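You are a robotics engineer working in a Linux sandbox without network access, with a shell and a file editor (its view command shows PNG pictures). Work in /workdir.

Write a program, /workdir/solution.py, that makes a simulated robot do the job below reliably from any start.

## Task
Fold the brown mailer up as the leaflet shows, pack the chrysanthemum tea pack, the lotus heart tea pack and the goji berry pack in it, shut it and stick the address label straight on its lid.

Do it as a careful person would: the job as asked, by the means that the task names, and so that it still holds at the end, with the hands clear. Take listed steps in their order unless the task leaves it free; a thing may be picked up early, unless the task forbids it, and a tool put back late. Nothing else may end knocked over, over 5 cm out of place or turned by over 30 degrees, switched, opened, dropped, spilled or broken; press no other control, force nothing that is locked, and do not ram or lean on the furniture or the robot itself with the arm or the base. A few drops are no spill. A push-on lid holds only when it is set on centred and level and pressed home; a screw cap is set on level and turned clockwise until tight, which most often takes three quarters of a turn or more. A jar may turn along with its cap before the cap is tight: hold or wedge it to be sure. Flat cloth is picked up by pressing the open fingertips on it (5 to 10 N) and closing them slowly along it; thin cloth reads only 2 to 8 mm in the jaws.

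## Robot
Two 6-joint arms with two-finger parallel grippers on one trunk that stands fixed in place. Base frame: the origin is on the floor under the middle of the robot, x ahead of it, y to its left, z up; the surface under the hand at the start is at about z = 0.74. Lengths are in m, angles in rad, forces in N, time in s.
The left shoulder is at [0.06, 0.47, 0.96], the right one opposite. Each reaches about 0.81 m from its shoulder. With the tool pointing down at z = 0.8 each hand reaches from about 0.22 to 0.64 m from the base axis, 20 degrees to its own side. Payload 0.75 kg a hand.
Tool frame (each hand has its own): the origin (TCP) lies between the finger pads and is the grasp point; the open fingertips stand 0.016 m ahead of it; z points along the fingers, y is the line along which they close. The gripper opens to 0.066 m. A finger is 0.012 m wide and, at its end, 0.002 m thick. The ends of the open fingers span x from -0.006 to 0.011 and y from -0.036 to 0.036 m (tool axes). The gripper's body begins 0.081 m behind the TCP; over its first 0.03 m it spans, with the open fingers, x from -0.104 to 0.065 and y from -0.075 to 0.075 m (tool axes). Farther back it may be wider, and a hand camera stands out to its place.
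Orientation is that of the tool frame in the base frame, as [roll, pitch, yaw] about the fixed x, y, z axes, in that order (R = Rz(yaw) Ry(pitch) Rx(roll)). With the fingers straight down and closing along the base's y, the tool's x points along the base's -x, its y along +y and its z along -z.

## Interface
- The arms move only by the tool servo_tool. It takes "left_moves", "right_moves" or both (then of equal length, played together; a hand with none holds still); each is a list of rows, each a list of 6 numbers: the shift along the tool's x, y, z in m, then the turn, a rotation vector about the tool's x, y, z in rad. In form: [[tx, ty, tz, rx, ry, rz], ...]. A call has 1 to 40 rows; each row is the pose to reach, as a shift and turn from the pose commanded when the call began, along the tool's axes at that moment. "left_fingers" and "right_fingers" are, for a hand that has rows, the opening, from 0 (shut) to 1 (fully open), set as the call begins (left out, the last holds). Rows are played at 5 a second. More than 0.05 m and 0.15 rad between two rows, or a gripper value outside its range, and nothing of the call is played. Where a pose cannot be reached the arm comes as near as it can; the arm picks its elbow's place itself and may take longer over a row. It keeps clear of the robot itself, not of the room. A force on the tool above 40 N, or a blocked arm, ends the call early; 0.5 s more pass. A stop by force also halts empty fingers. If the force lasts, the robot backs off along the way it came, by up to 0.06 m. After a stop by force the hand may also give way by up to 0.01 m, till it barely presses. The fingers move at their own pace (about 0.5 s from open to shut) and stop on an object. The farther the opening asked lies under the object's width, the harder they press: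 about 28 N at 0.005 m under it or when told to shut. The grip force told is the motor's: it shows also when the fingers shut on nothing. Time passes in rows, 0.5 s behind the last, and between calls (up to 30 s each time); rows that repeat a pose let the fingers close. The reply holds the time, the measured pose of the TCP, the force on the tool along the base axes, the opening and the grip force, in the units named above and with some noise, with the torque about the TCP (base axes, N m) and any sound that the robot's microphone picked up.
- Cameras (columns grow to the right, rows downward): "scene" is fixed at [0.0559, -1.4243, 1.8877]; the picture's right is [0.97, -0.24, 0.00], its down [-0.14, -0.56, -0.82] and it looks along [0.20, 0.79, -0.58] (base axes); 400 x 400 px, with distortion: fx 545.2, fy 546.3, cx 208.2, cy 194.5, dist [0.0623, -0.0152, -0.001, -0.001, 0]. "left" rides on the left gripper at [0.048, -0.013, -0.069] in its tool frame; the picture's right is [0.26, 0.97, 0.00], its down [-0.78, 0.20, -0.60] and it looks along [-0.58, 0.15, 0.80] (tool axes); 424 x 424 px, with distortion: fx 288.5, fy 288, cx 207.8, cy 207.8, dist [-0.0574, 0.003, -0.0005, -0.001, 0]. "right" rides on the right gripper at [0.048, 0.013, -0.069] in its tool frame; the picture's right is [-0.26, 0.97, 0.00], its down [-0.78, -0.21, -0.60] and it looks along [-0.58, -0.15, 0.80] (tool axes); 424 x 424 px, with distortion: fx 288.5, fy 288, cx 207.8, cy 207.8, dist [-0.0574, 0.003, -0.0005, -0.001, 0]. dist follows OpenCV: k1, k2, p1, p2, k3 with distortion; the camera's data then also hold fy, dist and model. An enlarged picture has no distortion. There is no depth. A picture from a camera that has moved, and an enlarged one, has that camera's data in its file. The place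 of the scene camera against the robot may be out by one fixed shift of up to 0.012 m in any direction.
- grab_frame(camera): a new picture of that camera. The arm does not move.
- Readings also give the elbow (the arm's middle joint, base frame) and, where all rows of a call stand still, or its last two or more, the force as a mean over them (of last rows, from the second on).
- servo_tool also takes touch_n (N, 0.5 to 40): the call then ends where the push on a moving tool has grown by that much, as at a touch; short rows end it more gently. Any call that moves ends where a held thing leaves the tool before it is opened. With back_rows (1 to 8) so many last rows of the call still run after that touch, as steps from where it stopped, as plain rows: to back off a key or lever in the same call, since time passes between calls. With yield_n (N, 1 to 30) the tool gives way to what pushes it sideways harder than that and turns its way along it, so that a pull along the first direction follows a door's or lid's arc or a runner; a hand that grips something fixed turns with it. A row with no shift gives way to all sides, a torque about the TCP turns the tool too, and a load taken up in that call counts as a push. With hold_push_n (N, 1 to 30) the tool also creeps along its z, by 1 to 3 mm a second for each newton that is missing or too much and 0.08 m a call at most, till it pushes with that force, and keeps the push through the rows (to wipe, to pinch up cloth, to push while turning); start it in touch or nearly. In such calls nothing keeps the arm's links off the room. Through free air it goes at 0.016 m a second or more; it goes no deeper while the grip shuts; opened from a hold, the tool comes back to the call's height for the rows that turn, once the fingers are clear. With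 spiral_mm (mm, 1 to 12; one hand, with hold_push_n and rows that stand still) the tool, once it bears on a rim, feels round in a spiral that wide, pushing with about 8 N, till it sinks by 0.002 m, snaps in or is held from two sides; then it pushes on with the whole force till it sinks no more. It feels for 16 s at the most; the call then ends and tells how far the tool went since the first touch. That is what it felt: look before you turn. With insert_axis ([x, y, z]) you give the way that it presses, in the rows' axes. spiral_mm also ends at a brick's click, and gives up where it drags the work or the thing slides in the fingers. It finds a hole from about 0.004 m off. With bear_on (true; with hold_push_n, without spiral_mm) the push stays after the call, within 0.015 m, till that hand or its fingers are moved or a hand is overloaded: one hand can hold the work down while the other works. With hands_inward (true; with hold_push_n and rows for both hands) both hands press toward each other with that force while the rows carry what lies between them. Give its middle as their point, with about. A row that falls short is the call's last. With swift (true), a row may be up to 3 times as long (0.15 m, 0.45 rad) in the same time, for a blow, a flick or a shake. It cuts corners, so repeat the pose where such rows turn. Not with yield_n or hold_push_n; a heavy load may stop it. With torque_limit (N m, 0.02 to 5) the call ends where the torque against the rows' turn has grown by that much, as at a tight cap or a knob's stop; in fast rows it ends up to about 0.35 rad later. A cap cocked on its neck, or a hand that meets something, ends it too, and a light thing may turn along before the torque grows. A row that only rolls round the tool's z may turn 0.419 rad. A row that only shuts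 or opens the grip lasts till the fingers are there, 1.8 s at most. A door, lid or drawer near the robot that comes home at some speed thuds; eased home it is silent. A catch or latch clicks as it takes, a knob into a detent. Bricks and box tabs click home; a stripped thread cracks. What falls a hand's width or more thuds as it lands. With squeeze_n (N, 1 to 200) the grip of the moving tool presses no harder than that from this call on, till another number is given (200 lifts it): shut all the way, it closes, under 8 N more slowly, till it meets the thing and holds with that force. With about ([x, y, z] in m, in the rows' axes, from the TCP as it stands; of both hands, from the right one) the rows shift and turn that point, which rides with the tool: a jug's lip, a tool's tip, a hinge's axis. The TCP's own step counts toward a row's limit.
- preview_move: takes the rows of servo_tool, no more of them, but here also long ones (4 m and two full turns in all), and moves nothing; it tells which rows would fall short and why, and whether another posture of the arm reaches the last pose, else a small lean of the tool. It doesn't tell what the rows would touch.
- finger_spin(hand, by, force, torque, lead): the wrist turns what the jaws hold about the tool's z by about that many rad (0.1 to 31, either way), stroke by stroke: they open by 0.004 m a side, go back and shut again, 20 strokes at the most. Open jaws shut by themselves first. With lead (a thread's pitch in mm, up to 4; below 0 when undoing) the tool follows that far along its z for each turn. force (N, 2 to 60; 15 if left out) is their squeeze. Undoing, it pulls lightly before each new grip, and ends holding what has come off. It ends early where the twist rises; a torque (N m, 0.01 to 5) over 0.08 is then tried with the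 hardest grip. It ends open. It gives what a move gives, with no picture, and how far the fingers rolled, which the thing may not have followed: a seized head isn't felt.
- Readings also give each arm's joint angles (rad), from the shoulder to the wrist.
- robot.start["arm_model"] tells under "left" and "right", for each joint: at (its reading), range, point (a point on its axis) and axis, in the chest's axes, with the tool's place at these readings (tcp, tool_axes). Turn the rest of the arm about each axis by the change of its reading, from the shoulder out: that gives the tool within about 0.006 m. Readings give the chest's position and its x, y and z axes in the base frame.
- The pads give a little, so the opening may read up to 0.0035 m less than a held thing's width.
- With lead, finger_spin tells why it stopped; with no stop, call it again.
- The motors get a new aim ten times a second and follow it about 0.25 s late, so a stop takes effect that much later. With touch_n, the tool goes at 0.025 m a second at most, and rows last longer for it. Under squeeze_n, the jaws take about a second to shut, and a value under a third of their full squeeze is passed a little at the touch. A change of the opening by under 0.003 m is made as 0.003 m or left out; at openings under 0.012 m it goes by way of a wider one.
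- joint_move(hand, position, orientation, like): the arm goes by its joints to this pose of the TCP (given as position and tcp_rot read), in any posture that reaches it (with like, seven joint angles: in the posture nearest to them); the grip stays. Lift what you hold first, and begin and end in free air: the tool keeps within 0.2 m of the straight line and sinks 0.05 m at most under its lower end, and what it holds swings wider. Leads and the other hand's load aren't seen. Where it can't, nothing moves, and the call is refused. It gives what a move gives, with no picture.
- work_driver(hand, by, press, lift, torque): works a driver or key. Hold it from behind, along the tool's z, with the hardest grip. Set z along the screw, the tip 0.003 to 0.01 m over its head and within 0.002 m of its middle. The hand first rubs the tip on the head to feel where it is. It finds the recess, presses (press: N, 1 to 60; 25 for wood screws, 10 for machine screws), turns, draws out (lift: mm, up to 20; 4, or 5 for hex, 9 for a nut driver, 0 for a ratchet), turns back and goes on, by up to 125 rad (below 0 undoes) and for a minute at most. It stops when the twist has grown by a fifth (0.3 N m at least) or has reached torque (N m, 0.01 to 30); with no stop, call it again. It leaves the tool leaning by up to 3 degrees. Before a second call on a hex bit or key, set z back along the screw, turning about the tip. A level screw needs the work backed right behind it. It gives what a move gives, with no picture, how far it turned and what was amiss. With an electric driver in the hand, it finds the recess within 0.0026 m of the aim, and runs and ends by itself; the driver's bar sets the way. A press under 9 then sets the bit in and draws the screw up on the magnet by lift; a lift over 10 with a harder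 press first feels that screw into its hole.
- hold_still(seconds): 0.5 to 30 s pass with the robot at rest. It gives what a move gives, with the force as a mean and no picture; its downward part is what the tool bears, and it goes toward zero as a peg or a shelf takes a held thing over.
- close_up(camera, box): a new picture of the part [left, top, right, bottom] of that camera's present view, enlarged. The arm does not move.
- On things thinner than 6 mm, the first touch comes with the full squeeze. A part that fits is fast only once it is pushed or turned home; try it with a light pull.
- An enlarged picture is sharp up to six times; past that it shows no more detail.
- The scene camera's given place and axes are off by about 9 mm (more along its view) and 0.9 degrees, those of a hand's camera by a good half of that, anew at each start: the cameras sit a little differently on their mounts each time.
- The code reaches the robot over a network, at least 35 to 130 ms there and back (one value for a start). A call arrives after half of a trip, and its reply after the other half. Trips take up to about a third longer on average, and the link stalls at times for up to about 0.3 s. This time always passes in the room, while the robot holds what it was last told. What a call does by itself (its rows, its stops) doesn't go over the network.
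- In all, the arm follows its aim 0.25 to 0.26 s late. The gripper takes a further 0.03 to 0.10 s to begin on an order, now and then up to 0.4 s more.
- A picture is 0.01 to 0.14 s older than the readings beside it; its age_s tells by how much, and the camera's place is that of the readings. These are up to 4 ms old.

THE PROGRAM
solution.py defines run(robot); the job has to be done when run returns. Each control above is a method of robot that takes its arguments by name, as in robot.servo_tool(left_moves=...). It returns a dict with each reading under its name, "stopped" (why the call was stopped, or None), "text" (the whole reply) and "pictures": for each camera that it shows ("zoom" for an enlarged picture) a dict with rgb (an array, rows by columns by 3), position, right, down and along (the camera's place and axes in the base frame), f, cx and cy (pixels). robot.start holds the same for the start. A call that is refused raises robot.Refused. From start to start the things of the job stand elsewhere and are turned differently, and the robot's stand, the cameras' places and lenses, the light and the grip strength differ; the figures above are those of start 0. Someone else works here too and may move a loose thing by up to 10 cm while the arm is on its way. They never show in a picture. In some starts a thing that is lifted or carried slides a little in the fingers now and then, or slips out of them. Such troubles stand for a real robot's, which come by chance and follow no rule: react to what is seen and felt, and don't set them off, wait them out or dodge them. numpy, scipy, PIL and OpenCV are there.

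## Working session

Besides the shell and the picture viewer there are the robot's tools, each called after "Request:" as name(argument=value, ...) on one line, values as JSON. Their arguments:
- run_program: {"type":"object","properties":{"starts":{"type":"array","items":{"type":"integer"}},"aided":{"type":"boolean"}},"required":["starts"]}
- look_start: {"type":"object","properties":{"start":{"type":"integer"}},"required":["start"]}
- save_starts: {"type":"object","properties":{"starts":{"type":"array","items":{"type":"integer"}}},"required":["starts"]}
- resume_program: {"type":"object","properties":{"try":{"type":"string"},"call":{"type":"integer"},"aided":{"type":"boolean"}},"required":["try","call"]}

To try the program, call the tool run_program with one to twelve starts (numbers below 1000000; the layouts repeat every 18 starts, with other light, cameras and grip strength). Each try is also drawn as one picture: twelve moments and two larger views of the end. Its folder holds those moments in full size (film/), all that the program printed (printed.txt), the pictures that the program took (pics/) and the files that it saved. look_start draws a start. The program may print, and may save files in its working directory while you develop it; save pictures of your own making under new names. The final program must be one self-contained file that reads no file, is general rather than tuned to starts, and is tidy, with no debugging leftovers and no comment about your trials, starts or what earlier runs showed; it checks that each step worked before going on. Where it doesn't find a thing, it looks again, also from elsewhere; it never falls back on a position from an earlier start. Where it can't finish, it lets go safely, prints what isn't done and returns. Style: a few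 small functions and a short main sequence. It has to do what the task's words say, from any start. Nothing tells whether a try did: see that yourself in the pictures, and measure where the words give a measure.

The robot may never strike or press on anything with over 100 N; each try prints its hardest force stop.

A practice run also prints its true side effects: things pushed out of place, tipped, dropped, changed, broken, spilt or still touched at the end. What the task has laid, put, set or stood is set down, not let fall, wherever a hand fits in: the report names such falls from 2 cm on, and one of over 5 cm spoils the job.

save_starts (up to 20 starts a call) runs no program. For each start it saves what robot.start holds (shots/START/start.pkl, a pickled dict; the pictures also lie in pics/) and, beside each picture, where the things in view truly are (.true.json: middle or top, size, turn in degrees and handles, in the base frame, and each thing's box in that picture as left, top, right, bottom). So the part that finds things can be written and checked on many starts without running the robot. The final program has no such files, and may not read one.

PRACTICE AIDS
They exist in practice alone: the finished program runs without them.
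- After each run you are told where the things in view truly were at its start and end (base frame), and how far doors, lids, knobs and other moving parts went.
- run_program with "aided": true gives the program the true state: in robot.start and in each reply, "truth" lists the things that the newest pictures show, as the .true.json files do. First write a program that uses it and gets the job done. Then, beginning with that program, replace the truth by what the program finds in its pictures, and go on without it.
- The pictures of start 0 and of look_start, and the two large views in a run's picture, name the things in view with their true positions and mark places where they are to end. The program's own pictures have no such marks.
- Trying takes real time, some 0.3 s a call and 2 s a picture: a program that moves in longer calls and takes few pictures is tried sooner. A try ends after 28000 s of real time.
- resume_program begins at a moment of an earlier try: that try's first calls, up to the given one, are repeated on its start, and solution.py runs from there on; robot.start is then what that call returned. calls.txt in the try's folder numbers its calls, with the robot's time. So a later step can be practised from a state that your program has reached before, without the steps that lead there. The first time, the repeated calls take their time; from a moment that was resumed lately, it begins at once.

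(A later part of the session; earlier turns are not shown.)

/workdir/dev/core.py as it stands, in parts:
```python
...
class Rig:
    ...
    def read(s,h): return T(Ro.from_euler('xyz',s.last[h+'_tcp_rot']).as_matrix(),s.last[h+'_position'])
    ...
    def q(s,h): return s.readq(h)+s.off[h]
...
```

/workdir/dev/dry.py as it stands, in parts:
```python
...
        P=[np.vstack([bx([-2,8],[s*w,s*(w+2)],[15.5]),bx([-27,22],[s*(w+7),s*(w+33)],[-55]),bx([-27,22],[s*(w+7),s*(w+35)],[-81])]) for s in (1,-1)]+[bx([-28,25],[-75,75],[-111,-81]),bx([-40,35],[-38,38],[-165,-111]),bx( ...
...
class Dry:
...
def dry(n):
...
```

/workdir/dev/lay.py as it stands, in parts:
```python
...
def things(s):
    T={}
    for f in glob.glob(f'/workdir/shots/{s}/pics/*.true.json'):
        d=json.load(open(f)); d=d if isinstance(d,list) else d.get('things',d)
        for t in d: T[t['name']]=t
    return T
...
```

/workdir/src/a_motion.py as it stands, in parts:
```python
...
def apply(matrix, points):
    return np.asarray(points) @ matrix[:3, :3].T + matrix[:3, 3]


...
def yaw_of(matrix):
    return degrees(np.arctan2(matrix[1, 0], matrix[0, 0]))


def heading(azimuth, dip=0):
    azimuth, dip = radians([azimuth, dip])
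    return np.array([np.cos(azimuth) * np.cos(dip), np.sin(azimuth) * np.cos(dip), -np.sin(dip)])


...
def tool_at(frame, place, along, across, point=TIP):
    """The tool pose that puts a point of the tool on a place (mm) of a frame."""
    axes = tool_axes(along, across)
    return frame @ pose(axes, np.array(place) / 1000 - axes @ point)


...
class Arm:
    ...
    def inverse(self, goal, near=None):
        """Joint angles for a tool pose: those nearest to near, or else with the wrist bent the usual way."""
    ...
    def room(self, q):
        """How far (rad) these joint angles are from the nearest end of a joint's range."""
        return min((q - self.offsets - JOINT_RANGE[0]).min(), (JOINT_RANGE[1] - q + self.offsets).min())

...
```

```bash
cd /workdir; cat src/f_main.py; cat dev/off.py dev/lay.py dev/dry.py dev/dev.py
```

```text
# ---------------------------------------------------------------- packs and label

def level(height, x, y):
    return shifted(on_table(x, y), height / 1000 * UP)


def views_over(arm, places):
    """Pictures straight down from over these places on the arm's own side."""
    views = []
    for x, y, z in places:
        arm.fly(arm.at(on_table(0, 0), [x, y, z], 0.25, 0, 180), opening=FULL_OPENING)
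        arm.rig.wait(0.5)
        views.append(View(arm))
    return views


def survey_packs(rig, names):
    """The frames on the tops of these packs."""
    views = []
    for places in ([(380, 310, 230), (380, 490, 230)], [(300, 250, 200), (300, 560, 200), (450, 400, 200)]):
        views += views_over(rig.left, places)
        packs = {name: find_pack(views, name, level(BOARD_HEIGHT + PACK_HEIGHT, 0.45, 0.4), 270) for name in names}
        if all(top is not None for top in packs.values()):
            return packs
    raise Trouble('not all tea packs were found')


def survey_label(rig):
    """The frame of the label on its feeder."""
    views = []
    for places in ([(330, 290, 240), (330, 430, 240)], [(260, 230, 220), (260, 500, 220), (420, 380, 220)]):
        views += views_over(rig.right, places)
        label = find_label(views, level(FEEDER_HEIGHT, 0.36, -0.36), 200)
        if label is not None:
            return find_label(views_over(rig.right, [(1000 * label[0, 3] - 10, -1000 * label[1, 3], 170)]) + views[:0], label, 20)
    raise Trouble('the label was not found')


def free_lane(packs, label):
    """The least and the greatest y at which the squared blank clears the label feeder and the tea board."""
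    board = np.vstack([apply(top, outline_points([(-77, -50), (-77, 50), (77, 50), (77, -50)], 10)[0]) for top in packs.values()])
    feeder = apply(label, [[u, v, 0] for u in (-0.015, 0.095) for v in (-0.05, 0.05)])
    return feeder[:, 1].max() + 0.237, min(y - np.interp(x, [0.43, 0.45], [0.237, 0.15]) for x, y, _ in board)


def over_pack(frame, u, v, z):
    """The hand over a pack that lies along u, a little off its middle so that it clears the upright lid."""
    return tool_at(frame, [u - 11, v, z], [0.22, 0, -1], U)


def pick_pack(arm, name, top):
    """Takes a pack from above. It is looked at again on the way down, as it may be moved meanwhile."""
    for _ in range(6):
        top = max((top, top @ pose(turn(UP, np.pi))), key=lambda top: min(arm.ease_of(over_pack(top, 0, 0, z)) for z in (-10, 75)))
        arm.fly(over_pack(top, 0, 0, 75), opening=FULL_OPENING, squeeze_n=200)
        for z in (None, 18):
            if z:
                arm.go(over_pack(top, 0, 0, z))
                arm.trim()
            arm.rig.wait(0.5)
            seen, top = top, find_pack([View(arm)], name, top, 25 if z else 110)
            if top is None or norm(top[:3, 3] - seen[:3, 3]) > (0.004 if z else 0.012) or abs(yaw_of(inv(seen) @ top)) > (5 if z else 20):
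                break
        else:
            arm.go(over_pack(top, 0, 0, -10))
            arm.grip(0, 6, squeeze_n=9)
            if 39 < arm.opening() < 50:
                arm.holding = True
                return arm.go(over_pack(top, 0, 0, 0), over_pack(top, 0, 0, 85))
            arm.grip(FULL_OPENING, squeeze_n=200)
        arm.go(over_pack(seen, 0, 0, 75))
        top = survey_packs(arm.rig, [name])[name] if top is None else top
    raise Trouble(f'the {name} pack could not be gripped')


def place_pack(box, arm, v):
    """Carries the pack in front of the wing into the box and sets it on the floor."""
    def hand(u, z, v=v):
        return over_pack(box.place, u, v, z)

    arm.fly(hand(-55, 105, 230))
    arm.go(hand(-55, 100), hand(0, 85), hand(4, 35))
    arm.trim()
    arm.go(hand(4, 10), step=0.008)
    arm.holding = False
    arm.grip(51, squeeze_n=200)
    arm.go(hand(4, 70), hand(-10, 115))


def spread_packs(box, arm):
    """Opens the jaws between the first two packs to make room for the third."""
    arm.go(over_pack(box.place, -5, 0, 80), over_pack(box.place, 15, 0, 35), opening=0)
    arm.trim()
    arm.go(over_pack(box.place, 15, 0, 9))
    for opening in (30, 48):
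        arm.grip(opening, 1)
    arm.go(over_pack(box.place, 15, 0, 70), over_pack(box.place, -10, 0, 115))


def in_box(box, name):
    """Looks down into the box. Gives the place (mm) of the pack, or None if it doesn't lie there."""
    arm, views = box.rig.left, []
    for v in (-25, 25):
        arm.go(over_pack(box.place, -25, v, 130), opening=FULL_OPENING)
        box.rig.wait(0.5)
        views.append(View(arm))
    top = find_pack(views, name, box.place @ pose(origin=(CARD + PACK_HEIGHT / 1000) * UP), 65)
    return None if top is None else apply(inv(box.place), top[:3, 3]) * 1000


def pack_teas(box, packs):
    arm = box.rig.left
    beside = over_pack(box.look(), -55, 230, 110)
    for name, v in zip(packs, (-31, 31, 0)):
        def put(attempt):
            top = survey_packs(box.rig, [name])[name] if attempt else packs[name]
            pick_pack(arm, name, top)
            place_pack(box, arm, v)

        def packed():
            arm.go(over_pack(box.place, -55, apply(inv(box.place), arm.goal()[:3, 3])[1] * 1000, 130), over_pack(box.place, -55, 0, 130))
            if in_box(box, name) is None:
                return False
            if v > 0:
                spread_packs(box, arm)
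            return True

        def packed_and_clear():
            done = packed()
            arm.go(over_pack(box.place, -55, 0, 125), beside)
            return done

        arm.fly(beside)
        achieve(box, f'pack the {name} pack', put, packed_and_clear)


def label_grip(frame, place, dip):
    """The right hand pinching the label from its side, with the fingertips on a place of the label's frame."""
    return tool_at(frame, place, heading(80, dip), heading(-10))


def take_label(rig):
    arm, label = rig.right, survey_label(rig)
    arm.fly(label_grip(label, [-50, 0, 145], 60), label_grip(label, [-45, -55, 55], 30), opening=33)
    arm.go(label_grip(label, [-42, -50, 0], 14))
    arm.trim()
    arm.go(label_grip(label, [-33, 3, 0], 14))
    arm.trim()
    arm.grip(0, 4, squeeze_n=200)
    arm.go(label_grip(label, [-30, 3, 15], 14), label_grip(label, [-20, 3, 70], 14), step=0.008)


def lay_label(box):
    """Sets the label's far end on the lid, holds it there with the left hand, draws the right out and presses it on."""
    presser, arm = box.rig.arms
    grip = label_grip(np.eye(4), [-33, 3, 0], 0)

    def held(place, pitch, roll):
        axes = turn(V, radians(pitch)) @ turn(U, -radians(roll))
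        return box.place @ pose(axes, np.array(place) / 1000 - axes @ [-0.033, 0.003, 0])

    def dab(u):
        presser.touch_down(presser.at(box.place, [u, -20, 67], 0, 0.5, -90), 9)

    arm.go(held([-22, -120, 150], 0, 10) @ grip, held([-22, -17, 120], -5, 5) @ grip, held([-22, -17, 101], -5, 5) @ grip)
    arm.trim()
    box.rig.wait(0.5)
    expected = arm.actual() @ inv(grip) @ pose(turn(V, radians(5)), [0, 0, -0.003])
    label, contrast = search([View(presser)], lambda view: np.log(view.balanced()[2] + 20), (62, label_pattern), expected, 15, 24)
    if contrast < 0.15:
        raise Trouble('the label is not in the hand')
    grip = inv(label) @ expected @ grip
    presser.fly(presser.at(box.place, [30, 20, 140], 0, 0.5, -90), opening=0)
    arm.go(held([-22, -17, 108], 22, 5) @ grip, held([-22, -17, 99], 22, 5) @ grip, step=0.005)
    dab(30)
    arm.go(held([-27, -17, 84], 12, 14) @ grip, step=0.005)
    arm.grip(8)
    arm.go(*[held(place, 12, 18) @ grip for place in ([-29, -30, 84], [-31, -45, 82], [-34, -65, 80], [-41, -110, 100])], step=0.005)
    arm.rise(0.06)
    for u in (10, -10, -32):
        presser.rise(0.014)
        dab(u)
    presser.rise(0.06)


def stick_label(box):
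    def stick(_):
        take_label(box.rig)
        lay_label(box)

    def stuck():
        box.park()
        views = box.views(box.rig.arms, False)
        label, contrast = search(views, lambda view: np.log(view.balanced()[2] + 20), (62, label_pattern),
                                 box.place @ pose(origin=[0, -0.02, 0.066]), 25, 24)
        return contrast > 0.15 and abs(yaw_of(inv(box.place) @ label)) < 10

    achieve(box, 'stick the label on', stick, stuck, 2)


# ---------------------------------------------------------------- the job

def fold_mailer(box, low, high):
    """Folds the walls up. low and high bound the y at which the blank may lie."""
    left, right = box.rig.arms
    found_x = box.place[0, 3]
    y = np.clip(-0.01, low + 0.035, high - 0.02) if high - low > 0.055 else low + 0.6 * (high - low)
    near = left if y > 0.02 else right
    move_blank(box, np.clip(found_x, 0.31, 0.325), y)
    lift_lid(box, near)
    move_blank(box, max(0.374, found_x + 0.035), y)
    fold_front(box, near)
    move_blank(box, 0.33, y)
    fold_back(box)
    fold_side(box, left)
    unclamp(box, right)
    if low + 0.06 > y:
        shift_by_front_wall(box, left, low + 0.06)
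    fold_side(box, right)
    unclamp(box, left)
    fold_wings(box)


def run(robot):
    rig = Rig(robot)
    left_to_do = ['fold the mailer', 'pack the teas', 'shut the lid', 'stick the label on']
    try:
        box = calibrate(rig)
        packs = survey_packs(rig, PACKS)
        lane = free_lane(packs, survey_label(rig))
        for step in (lambda: fold_mailer(box, *lane), lambda: pack_teas(box, packs), lambda: shut(box), lambda: stick_label(box)):
            step()
            left_to_do.pop(0)
    except Trouble as trouble:
        back_off(rig)
        print(f'Stopped: {trouble}. Not done: {", ".join(left_to_do)}.')
"""offline helpers: load the src modules, rebuild views from logs"""
import glob,pickle,sys,time,types
exec(''.join(open(f).read() for f in sorted(glob.glob('/workdir/src/*.py'))))
np.set_printoptions(precision=2,suppress=True,linewidth=220)
class FakeRig:
    def call(s,name,**k): return s.next
def fake_arm(name,reply):
    r=FakeRig(); r.reply=reply; r.next=None; return Arm(r,name,1 if name=='left' else -1)
def fake_rig(reply):
    r=FakeRig(); r.reply=reply; r.next=None; r.arms=r.left,r.right=Arm(r,'left',1),Arm(r,'right',-1); r.left.other,r.right.other=r.right,r.left; return r
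def fake_view(arm,reply,pic):
    arm.rig.reply=reply; arm.rig.next={'pictures':{arm.name:pic}}; return View(arm)
def overlay(view,base,angles,reach=2,scale=1):
    im=cv2.resize(view.rgb.astype(np.uint8),None,fx=scale,fy=scale); p,P,n,f,s,sc=match_edges(view,base,angles,reach)
    for q,a in zip(view.project(P),sc): cv2.circle(im,tuple(np.int32((q+.5)*scale)),1,(0,255,0) if a>0 else (255,0,0) if a<0 else (0,120,255),-1)
    return im
def sheet(ims,cols,size=None,out='/workdir/pics/a.png'):
    ims=[cv2.resize(i,(size,size),interpolation=cv2.INTER_AREA) if size else i for i in ims]; ims+=[ims[0]*0]*(-len(ims)%cols)
    cv2.imwrite(out,np.vstack([np.hstack(ims[i:i+cols]) for i in range(0,len(ims),cols)])[...,::-1])
import json,glob,numpy as np
def things(s):
    T={}
    for f in glob.glob(f'/workdir/shots/{s}/pics/*.true.json'):
        d=json.load(open(f)); d=d if isinstance(d,list) else d.get('things',d)
        for t in d: T[t['name']]=t
    return T
if __name__=='__main__':
    t=things(0); print({k:v for k,v in t.items() if 'mailer ' not in k and 'pack' not in k}); print(t['goji berry pack'])
    names=set()
    for s in range(18): names|=set(things(s))
    print([n for n in names if 'mailer' not in n])
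"""dry run: perfect arms, nominal outcomes; reports reach and clearance per step and layout"""
from off import *
from lay import things
import inspect,collections
from scipy.spatial import ConvexHull
def layout(n):
    t=things(n); m=t['brown mailer']; l=t.get('address label',{'centre':[.33,-.235,0],'yaw':-95})
    P={k:shifted(on_table(*t[j]['centre'][:2],t[j]['yaw']),[0,0,.025]) for k in PACKS for j in t if j.startswith(k)}
    return on_table(*m['centre'][:2],m['yaw']+90),P,shifted(on_table(*l['centre'][:2],l['yaw']+90),[0,0,.075])
def surf(Vx,step=.012):
    out=[Vx]
    for a,b,c in Vx[ConvexHull(Vx).simplices]:
        n=int(max(norm(a-b),norm(a-c),norm(b-c))/step)+1; i,j=np.mgrid[:n+1,:n+1]; k=i+j<=n; out.append(a+np.outer(i[k]/n,b-a)+np.outer(j[k]/n,c-a))
    return np.unique(np.vstack(out).round(4),axis=0)
bx=lambda *r:np.array(list(itertools.product(*r)))/1000
_P={}
def body(side,w):
    w=round(w/6)*3
    if (side,w) not in _P:
        P=[np.vstack([bx([-2,8],[s*w,s*(w+2)],[15.5]),bx([-27,22],[s*(w+7),s*(w+33)],[-55]),bx([-27,22],[s*(w+7),s*(w+35)],[-81])]) for s in (1,-1)]+[bx([-28,25],[-75,75],[-111,-81]),bx([-40,35],[-38,38],[-165,-111]),bx([-30,30],[-30,30],[-215,-165]),bx([-104,-28],[-24,24],[-135,-85]),bx([42,66],[-side*15-12,-side*15+12],[-95,-66])]
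        _P[side,w]=np.vstack([surf(p) for p in P]),[np.unique(ConvexHull(p).equations.round(5),axis=0) for p in P]
    return _P[side,w]
def boxd(F,W,c,h): return (abs(apply(inv(F),W)-np.array(c)/1000)-np.array(h)/1000).max(1).min()*1000
GRID={n:np.c_[np.argwhere(PANEL_MAP[::4,::4]==i)[:,::-1]*4-320,np.full((PANEL_MAP[::4,::4]==i).sum(),1.5)]/1000 for i,n in enumerate(NAMES)}
SKIP={'go','fly','play','grip','rise','bear','touch_down','crease','trim','call','note','<lambda>','<dictcomp>','<listcomp>','action','achieve'}
class Dry:
    def __init__(s,n): s.B,s.packs,s.label=layout(n); s.worst={}; s.clicks=0; s.box=None; s.w={'left':66,'right':66}; s.reply={}; s.rows=0
    go,fly=Rig.go,Rig.fly
    def call(s,*a,**k): pass
    def wait(s,t): s.rows+=5*t
    def note(s,what,d,lim):
        if d<lim:
            f=[x.function for x in inspect.stack(0)[1:12] if x.function not in SKIP]; k=(f[0]+('<'+f[1] if f[0] in('park','press','views','look','leave') else ''),what); s.worst[k]=min(s.worst.get(k,99),round(d))
    def play(s,paths,opening=None,**k):
        flying=inspect.stack(0)[1].function=='fly'; s.clicks=2
        if flying and s.box: Fm=folded(s.box.angles); C=np.vstack([apply(s.box.place@Fm[n],GRID[n]) for n in NAMES])
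        for i in range(max(map(len,paths.values()))):
            s.rows+=1
            for a,p in paths.items():
                q,a.push=p[min(i,len(p)-1)]
                if not flying: s.note(a.name[0]+'.jump',(0.45-abs(q-a.aim).max())*100,0)
                a.aim=q
                if opening is not None: s.w[a.name]=min(66,opening)
            for a in paths:
                M,el,wr=a.chain(a.aim); h=a.name[0]+'.'; W=apply(M,body(a.side,s.w[a.name])[0]); far=norm(W-apply(M,TIP),axis=1)>.045
                s.note(h+'reach',(0.604-norm(wr-a.shoulder))*1000,12); s.note(h+'joint%d'%np.minimum(a.aim-JOINT_RANGE[0],JOINT_RANGE[1]-a.aim).argmin(),a.room(a.aim)*100,7)
                s.note(h+'platform',np.maximum(W[:,0]-.16,W[:,2]-.833).min()*1000-20,5); s.note(h+'table',W[far,2].min()*1000-740,8)
                s.note(h+'feeder',boxd(s.label,W,[40,0,-37],[53,50,38]),8); s.note(h+'label',boxd(s.label,W[far],[0,0,0],[43,30,1]),8)
                s.note(h+'packs',min(boxd(P,W[far],[0,0,-8],[45,23,9]) for P in s.packs.values()),8)
                s.note(h+'easel',(s.B[0,3]+.32+(W[:,2]-.74)*.3-W[:,0])[abs(W[:,1])<.22].min(initial=1)*1000,8)
                o=a.other; Wo=apply(inv(o.goal()),W); Wo=Wo[norm(Wo-[0,0,-.1],axis=1)<.2]
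                if len(Wo): s.note('hands',min((Wo@E[:,:3].T+E[:,3]).max(1).min() for E in body(o.side,s.w[o.name])[1])*1000,15)
                if flying and s.box:
                    Q=apply(inv(M),C); Q=Q[norm(Q-[0,0,-.1],axis=1)<.16]
                    if len(Q): s.note(h+'BOX',min((Q@E[:,:3].T+E[:,3]).max(1).min() for E in body(a.side,s.w[a.name])[1])*1000,8)
def _settle(s): s.aim=np.array([.6,.13,1.5,0,1.5,.6]); s.push=NO_PUSH; s.way=np.zeros(6)
Arm.settle=_settle; Arm.joints=lambda s:s.aim; Arm.trim=lambda s:0; Arm.learn=lambda s,g:0; Arm.crease=lambda s,*a:0; Arm.bear=lambda s,f:0; Arm.opening=lambda s:44
def _checked(s,q): return q
Arm.checked=_checked
class View:
    def __init__(s,arm): pass
    def prepare(s): return s
OUT={'lift_lid':{'back':LID if 'LID' in dir() else 44,'lid':2},'front ear':86,'back ear':84,'outer':42,'inner':10,'wing':91,'tuck':55}
def creases_within(box,limits,*arms):
    box.look(*arms,guesses={'back':[0]})
    for n,(g,lo,hi) in limits.items():
        k=n.replace('left ','').replace('right ',''); box.angles[n]=OUT[k] if k in OUT else {('back',32):44,('back',72):82,('back',40):70 if box['left top']<45 else 88,('back',83):88,('front',22):33,('front',70):82,('lid',86):91}.get((k,lo),2)
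    return True
def _fit(s,views,places,guesses):
    if len(guesses)==3: s.angles.update(dict(zip(guesses,(90,92,87))))
    return 1,s.place,s.angles
Mailer.fit=_fit
def dry(n):
    global find_pack,find_label,search
    g=Dry(n); g.arms=g.left,g.right=Arm(g,'left',1),Arm(g,'right',-1); g.left.other,g.right.other=g.right,g.left
    find_pack=lambda v,name,f,r:g.packs[name] if r>100 and r!=110 else f; find_label=lambda *a:g.label; search=lambda v,l,p,f,*a:(f,1)
    box=g.box=Mailer(g,g.B); box.park(); g.worst={}
    def ach(box,what,action,check,tries=3):
        try: action(0)
        except Trouble as e: g.worst[what,str(e)]=-99
        check()
    globals()['achieve']=ach
    packs=survey_packs(g,PACKS); lane=free_lane(packs,survey_label(g)); fold_mailer(box,*lane); pack_teas(box,packs); shut(box); stick_label(box)
    return n,lane,box.place[:2,3],g.worst,g.rows
if __name__=='__main__':
    from multiprocessing import Pool
    R=Pool(2).map(dry,[int(a) for a in sys.argv[1:]] or range(18)); S=collections.defaultdict(dict)
    print(' '.join(f'{n}:[{l[0]*1000:.0f},{l[1]*1000:.0f}]{p[1]*1000:.0f}' for n,l,p,_,_ in R),'rows',R[0][4])
    for n,_,_,W,_ in R:
        for k,d in W.items(): S[k][n]=d
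    for k,v in S.items(): print(k[0],k[1],f'ALL {min(v.values())}..{max(v.values())}' if len(v)>=len(R)-1>2 else ' '.join(f'{n}:{d}' for n,d in sorted(v.items(),key=lambda x:x[1])[:6])+(f' +{len(v)-6}' if len(v)>6 else ''))
# ---- development harness
import pickle, os, traceback
np.set_printoptions(precision=3,suppress=True,linewidth=220)
class Dev(Rig):
    KEEP=None
    def __init__(s,robot):
        s.f=open('log.txt','w'); s.log=[('start',{},robot.start)]; s.truth=robot.start.get('truth'); s.n0=0; s.marks={}
        super().__init__(robot); s.scene=robot.start['pictures'].get('scene'); s.fix=np.eye(4)
    def say(s,*a): print(*a,file=s.f,flush=True)
    def call(s,name,**k):
        r=super().call(name,**k)
        if 'truth' in r: s.truth=r['truth']
        if r.get('heard'): s.say('HEARD',r['heard'])
        s.log.append((name,k,dict(r,state=s.last,pose={h:s.pose(h) for h in SIDE},goal={h:s.goal(h) for h in SIDE},cmd=dict(s.cmd))))
        return r
    def fly(s,**k):
        paths={h:s.swing(h,k[h]) for h in SIDE if h in k}
        if hasattr(s,'ang'):
            import sys; sys.path.insert(0,'/workdir/dev'); import plan; C=plan.cloud(s.B,s.ang); worst={}
            for i in range(max(map(len,paths.values()))):
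                M={h:fk(h,paths[h][min(i,len(paths[h])-1)][0]) if h in paths else s.goal(h) for h in SIDE}; W={h:max(k.get(h+'_fingers',0)*0.066,s.last[h+'_width']) for h in SIDE}
                for h in paths:
                    for d,n in plan.gaps(s.B,s.ang,h,M[h],W[h],(M[OTHER[h]],W[OTHER[h]]),C,0):
                        if d<6 and n not in('sing','roll','reach'): worst[h[0]+'.'+n]=min(worst.get(h[0]+'.'+n,99),round(d))
            if worst: s.say('FLY?',s.n(),worst)
        return super().fly(**k)
    def n(s): return s.n0+len(s.log)-1
    def mark(s,name):
        s.call('hold_still',seconds=0.5); s.say('MARK',name,s.n(),'t',s.last['clock'])
        d={k:v for k,v in s.__dict__.items() if k not in('robot','f','log')}; d['n0']=s.n(); pickle.dump(d,open(f'mark_{name}.pkl','wb'))
    def resume(s,run,name):
        last=s.last; s.__dict__.update(pickle.load(open(f'/workdir/runs/{run}/mark_{name}.pkl','rb'))); s.last=last
    def thing(s,n):
        for t in s.truth or []:
            if t['name']==n: return t
    def tbox(s):
        m=s.thing('brown mailer'); return s.fix@T(Rz(rad(m['yaw']+90)),[m['centre'][0],m['centre'][1],0.74])
    def zoom(s,P,half,cam='scene'):
        c=s.scene; p=app(inv(camT(c)),P); u,v=proj(c,p); h=min(half*c['f']/p[2],199); u=np.clip(u,h,399-h); v=np.clip(v,h,399-h)
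        return s.call('close_up',camera=cam,box=[u-h,v-h,u+h,v+h])['pictures']['zoom']
    def st(s,tag,*hands,tip=(0.003,0,0.0155)):
        m=s.thing('brown mailer'); ab=lambda n:''.join(w[0] for w in n.split()[2:]).upper(); o=f'{tag} #{s.n()}'
        B=s.tbox() if m else s.B
        for h in hands: o+=f' {h[0]}{(app(inv(B)@s.pose(h),tip)*1000).round().astype(int)} F{np.round(s.last[h+"_ft_force"]).astype(int)}'
        if m: o+=f" box{(logT(inv(s.B)@B)[[0,1]]*1000).round().astype(int)}{deg(logT(inv(s.B)@B)[5]):.0f} "+(f"TILT{m['tilt']} " if m['tilt'] else '')+""+s.angles()
        s.say(' '.join(o.split()))
    def now(s):
        A={NAMES[t['name'][13:]]:t['now'] for t in s.truth or [] if 'now' in t}; C={NAMES[t['name'][13:]]:t['centre'] for t in s.truth or [] if 'now' in t}
        B=inv(s.fix)@(s.tbox() if s.thing('brown mailer') else s.B); free=[k for k in ('back','lid','front','outerL','outerR') if k not in A and any(PANELS[c][0]==k for c in A)]
        if 'lid' in free and 'back' not in A and 'back' not in free: free.append('back')
        if free:
            mid=lambda k:(np.min(PANELS[k][3],0)+np.max(PANELS[k][3],0))/2; old=getattr(s,'ang',{})
            def res(x): F=frames({**old,**A,**dict(zip(free,x))}); return np.concatenate([app(B@F[k],np.r_[mid(k),1.5]/1000)-C[k] for k in A])*1000
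            from scipy.optimize import least_squares
            A.update(zip(free,least_squares(res,[old.get(k,0)+1. for k in free]).x.round(0)))
        return A
    def see(s,*need):
        s.ang=dict(getattr(s,'ang',{})); mid=lambda k:app(s.B,spot(s.ang,k,*np.mean(PANELS[k][3],0))/1000); got=set()
        tries=[(k,d) for d in (0.07,0.15) for k in need+('base',)]+[(None,c) for c in ('scene','right','left')]
        for k,how in tries:
            if k in got: continue
            s.pic(how) if k is None else s.zoom(mid(k),how)
            s.ang.update(s.now()); got|=set(s.now())
            if s.thing('brown mailer'): s.B=s.tbox(); got.add('base')
            if got>=set(need+('base',)): break
        else: s.say('unseen',set(need+('base',))-got)
        return s.B
    def watch(s,*ks):
        s.zoom(app(s.B,np.mean([spot(s.ang,k,*np.mean(PANELS[k][3],0)) for k in ks],0)/1000),0.05)
    def angles(s): return ' '.join(f'{k}={v:.0f}' for k,v in sorted(s.now().items()) if abs(v)>1.5)
    def begin(s):
        [s.sync(h) for h in SIDE]; B0=s.tbox(); s.B=calibrate(s,B0); s.fix=s.B@inv(B0); s.mark('cal')
def run(robot):
    g=Dev(robot)
    try: main(g)
    except Exception: g.say(traceback.format_exc())
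    finally: pickle.dump(g.log,open('log.pkl','wb'))
def at(B,p,z,x,tip=(0.003,0,0.0155)):
    R=tool(z,x); return B@T(R,np.array(p)/1000-R@tip)
def variant(): return int(os.getcwd().split('start')[-1])//18
NAMES={'front wall':'front','back wall':'back','lid':'lid','tuck flap':'tuck'}
for a_,b_ in (('left','L'),('right','R')): NAMES.update({f'{a_} {k}':v+b_ for k,v in {'front ear':'fear','back ear':'bear','outer wall':'outer','wall top':'top','inner wall':'inner','lid wing':'wing'}.items()})
def peek(g,h,P,half):
    c=g.pic(h); p=app(inv(g.pose(h)@g.mount[h]),P); u,v=proj(c,p); r=min(half*c['f']/p[2],199); u=np.clip(u,r,423-r); v=np.clip(v,r,423-r)
    return g.call('close_up',camera=h,box=[u-r,v-r,u+r,v+r])['pictures']['zoom']
```

```bash
cd /workdir/dev; sed -i "s#^from off import \*#exec(open('/workdir/dev/off.py').read())#" dry.py; time python3 dry.py 2>&1 | tail -80
```

```text
0:[-121,0]-20 1:[-119,65]-10 2:[-120,30]-10 3:[-86,-25]-26 4:[-50,78]10 5:[-127,40]-10 6:[56,148]116 7:[-57,113]3 8:[-75,37]-10 9:[88,138]148 10:[53,108]113 11:[-177,-43]-63 12:[-178,-33]-53 13:[-96,-14]-34 14:[-97,5]-15 15:[-25,65]35 16:[-69,-3]-9 17:[-86,142]-10 rows 2946.5
overfold_front r.platform 0:-16 1:-16 2:-16 3:-16 4:-16 5:-16 +9
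fold_front_ear l.platform ALL 3..3
fold_front_ear r.platform ALL 3..3
fold_wing l.BOX ALL -5..1
fold_wing r.BOX ALL -2..4
park<look l.BOX ALL 2..6
park<look r.BOX ALL -4..0
take_label r.joint5 17:-7 4:-6 9:-5 0:-3 8:-3 11:1
take_label r.platform 5:-50 0:-37 2:-37 6:-37 10:-31 4:-28 +2
lay_label r.platform ALL -5..-5
prise r.reach 1:4 4:4 17:4 15:7 8:9 16:11
right_back_wall l.joint5 11:-1 12:2 3:3 13:6
push_lid l.reach 13:4 3:9
overfold_front l.joint5 9:-25 6:-7 10:-5
overfold_front l.platform 6:-16 9:-16 10:-16
overfold_back r.reach 10:-1 9:6 6:8
fold the back wall out of the right arm's reach 6:-99 9:-99
fold_back_ear r.joint5 9:-7 10:-1 6:1
lift_side r.feeder 6:7 10:7
press<fold r.reach 6:6 10:9
press<fold r.joint1 6:4 10:6
leave<fold_wings r.reach 6:3 10:6
leave<fold_wings r.joint1 6:5
park<leave r.reach 6:6 10:9
park<look r.reach 9:10
fold the left wing out of the right arm's reach 9:-99
overfold_back r.joint1 10:-9
pack the chrysanthemum pack out of the left arm's reach 11:-99
in_box l.reach 11:4
shut the lid out of the left arm's reach 11:-99 12:-99
place_pack l.reach 12:6
place_pack l.joint1 12:4
packed l.reach 12:12
real	1m18.833s
user	2m15.233s
sys	0m0.650s
```

```bash
cd /workdir/dev; cat > lab.py <<'E'
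exec(open('/workdir/dev/dry.py').read().split("if __name__")[0])
for n in range(18):
    g=Dry(n); a=Arm(g,'right',-1); L=g.label; out=[]
    for az,dip,sg in ((80,14,1),(80,14,-1),(90,14,-1),(90,24,-1),(97,24,-1)):
        w=[]
        for p in ([-42,-50,0],[-33,3,0]):
            p=np.array([-33,3,0])-(p[1]<0)*50*heading(az)
            M=tool_at(L,p,heading(az,dip),sg*heading(az-90)); q=a.inverse(M); W=apply(M,body(-1,33)[0])
            w.append((np.maximum(W[:,0]-.16,W[:,2]-.833).min()*1000-20,boxd(L,W,[40,0,-37],[53,50,38]),a.room(q)*100,W[:,2].min()*1000-740))
        out.append(np.min(w,0).round().astype(int)[:3])
    print(n,(L[:2,3]*1000).round(),round(yaw_of(L)),*out,q.round(1))
E
python3 lab.py; grep -n "def overfold_front" -A14 steps.py; cat e_label.py; python3 -c "
from lay import *
t=things(3); print({k:(v['centre'],v.get('size'),v.get('yaw')) for k,v in t.items() if 'mailer' not in k})"
```

```text
0 [ 323. -410.] -9 [-37  14  53] [-6  7 55] [24 -2 58] [25 -1 61] [43 -5 68] [-0.5  0.5  2.4  1.   1.3 -1.4]
1 [ 420. -420.] 9 [96 14 46] [141   7  45] [156  -2  39] [155  -1  50] [164  -5  46] [-0.4  0.7  1.8  0.8  1.5 -1.1]
2 [ 331. -409.] -19 [-37  14  43] [-21   7  45] [ 4 -2 56] [12 -1 51] [28 -5 59] [-0.5  0.5  2.5  1.2  1.2 -1.4]
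3 [ 382. -390.] 11 [64 14 51] [107   7  51] [121  -2  46] [119  -1  57] [129  -5  53] [-0.3  0.6  2.   0.8  1.5 -1.2]
4 [ 311. -344.] 4 [-28  14  54] [19  7 56] [40 -2 58] [39 -1 62] [48 -5 69] [-0.2  0.5  2.4  1.   1.3 -1.3]
5 [ 308. -415.] -31 [-47  14  26] [-43   7  28] [-36  -2  38] [-19  -1  32] [-10  -5  40] [-0.6  0.5  2.7  1.4  1.1 -1.6]
6 [ 339. -233.] -18 [-37  14  29] [-17   7  31] [16 -2 42] [22 -1 39] [38 -5 49] [ 0.3  0.5  2.6  2.   1.1 -1.5]
7 [ 371. -346.] -12 [-15  14  54] [29  7 56] [65 -2 58] [67 -1 64] [84 -5 70] [-0.2  0.5  2.4  1.3  1.2 -1.3]
8 [ 387. -363.] -6 [16 14 58] [71  7 58] [95 -2 55] [96 -1 68] [113  -5  65] [-0.3  0.6  2.2  1.2  1.3 -1.2]
9 [ 327. -232.] 23 [32 14 56] [70  7 56] [86 -2 52] [82 -1 64] [93 -5 60] [ 0.2  0.6  2.1  1.1  1.3 -1.2]
10 [ 330. -235.] -5 [-31  14  41] [16  7 43] [41 -2 57] [42 -1 53] [57 -5 64] [ 0.2  0.5  2.5  1.6  1.1 -1.4]
11 [ 374. -466.] -17 [-24  14  58] [12  7 58] [55 -2 54] [58 -1 67] [75 -5 64] [-0.6  0.5  2.2  1.   1.3 -1.2]
12 [ 339. -479.] 9 [15 14 49] [60  7 49] [75 -2 44] [74 -1 56] [83 -5 53] [-0.6  0.6  2.   0.6  1.5 -1.3]
13 [ 309. -412.] 20 [ 8 14 53] [48  7 52] [63 -2 49] [59 -1 61] [70 -5 58] [-0.4  0.6  2.2  0.6  1.5 -1.3]
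14 [ 322. -411.] 18 [16 14 52] [57  7 52] [72 -2 48] [69 -1 60] [79 -5 57] [-0.4  0.6  2.1  0.7  1.5 -1.3]
15 [ 347. -357.] 34 [78 14 45] [110   7  45] [126  -2  40] [121  -1  51] [129  -5  48] [-0.1  0.7  1.9  0.7  1.6 -1.2]
16 [ 403. -399.] 32 [129  14  35] [162   7  34] [178  -2  28] [174  -1  39] [184  -5  34] [-0.2  0.8  1.6  0.6  1.7 -1.1]
17 [ 414. -374.] -4 [49 14 56] [102   7  55] [128  -2  51] [128  -1  63] [142  -5  59] [-0.3  0.6  2.1  1.1  1.3 -1.1]
def main(g):
    g.resume('062_start3','peeled'); h='right'; o='left'; B=g.see(); R0=tool(elev(80,0),elev(-10,0))
    def H(p,pitch,roll): R=Ry(rad(pitch))@Rx(-rad(roll))@R0; return at(B,p,R[:,2],R[:,0])
    def lab(tag):
        g.zoom(app(B,[0,-0.03,0.07]),0.09); t=g.thing('address label'); g.st(tag,h,o); g.say('  ',g.last[h+'_width'],t and ((app(inv(B)@g.fix,t['centre'])*1000).round(),t['yaw']+90,t['tilt'],t['foot_top_z']))
    P=lambda u,z,v=20:tipat(B,o,[u,-v,z],0,0.5,-90)
    g.go(right=[H([-26,-120,170],10,10),H([-26,-17,130],22,5)]); g.fly(left=P(28,140,-20),left_fingers=0); g.trim(h); lab('above')
    g.go(ds=0.005,right=H([-26,-17,99],22,5)); lab('touch')
    g.go(left=P(28,80)); g.go(ds=0.005,left=[P(28,69),(P(28,69),-4*UP)]); bear(g,[o],9); lab('pressed'); g.mark('laid')
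    g.go(ds=0.005,right=H([-31,-17,84],12,14)); lab('low')
    g.go(right=[H([-31,-17,84],12,14)]*3,right_fingers=0.12); lab('open')
    for p in ([-33,-30,84],[-35,-45,82],[-38,-65,80],[-45,-110,100]): g.go(ds=0.005,right=H(p,12,18)); lab('out')
    for u in (8,-12,-32): g.go(left=[P(u+20,80),P(u,80)]); g.go(ds=0.005,left=[P(u,69),(P(u,69),-4*UP)]); bear(g,[o],9); lab('dab')
    rise(g,o); lab('end')
{'chrysanthemum tea pack': ([0.521, 0.203, 0.756], [0.09, 0.045, 0.017], -4.0), 'lotus heart tea pack': ([0.532, 0.29, 0.756], [0.09, 0.045, 0.017], -11.0), 'goji berry pack': ([0.543, 0.378, 0.756], [0.09, 0.045, 0.017], -5.0), 'address label': ([0.382, -0.39, 0.815], [0.06, 0.085, 0.0], -79.0)}
```

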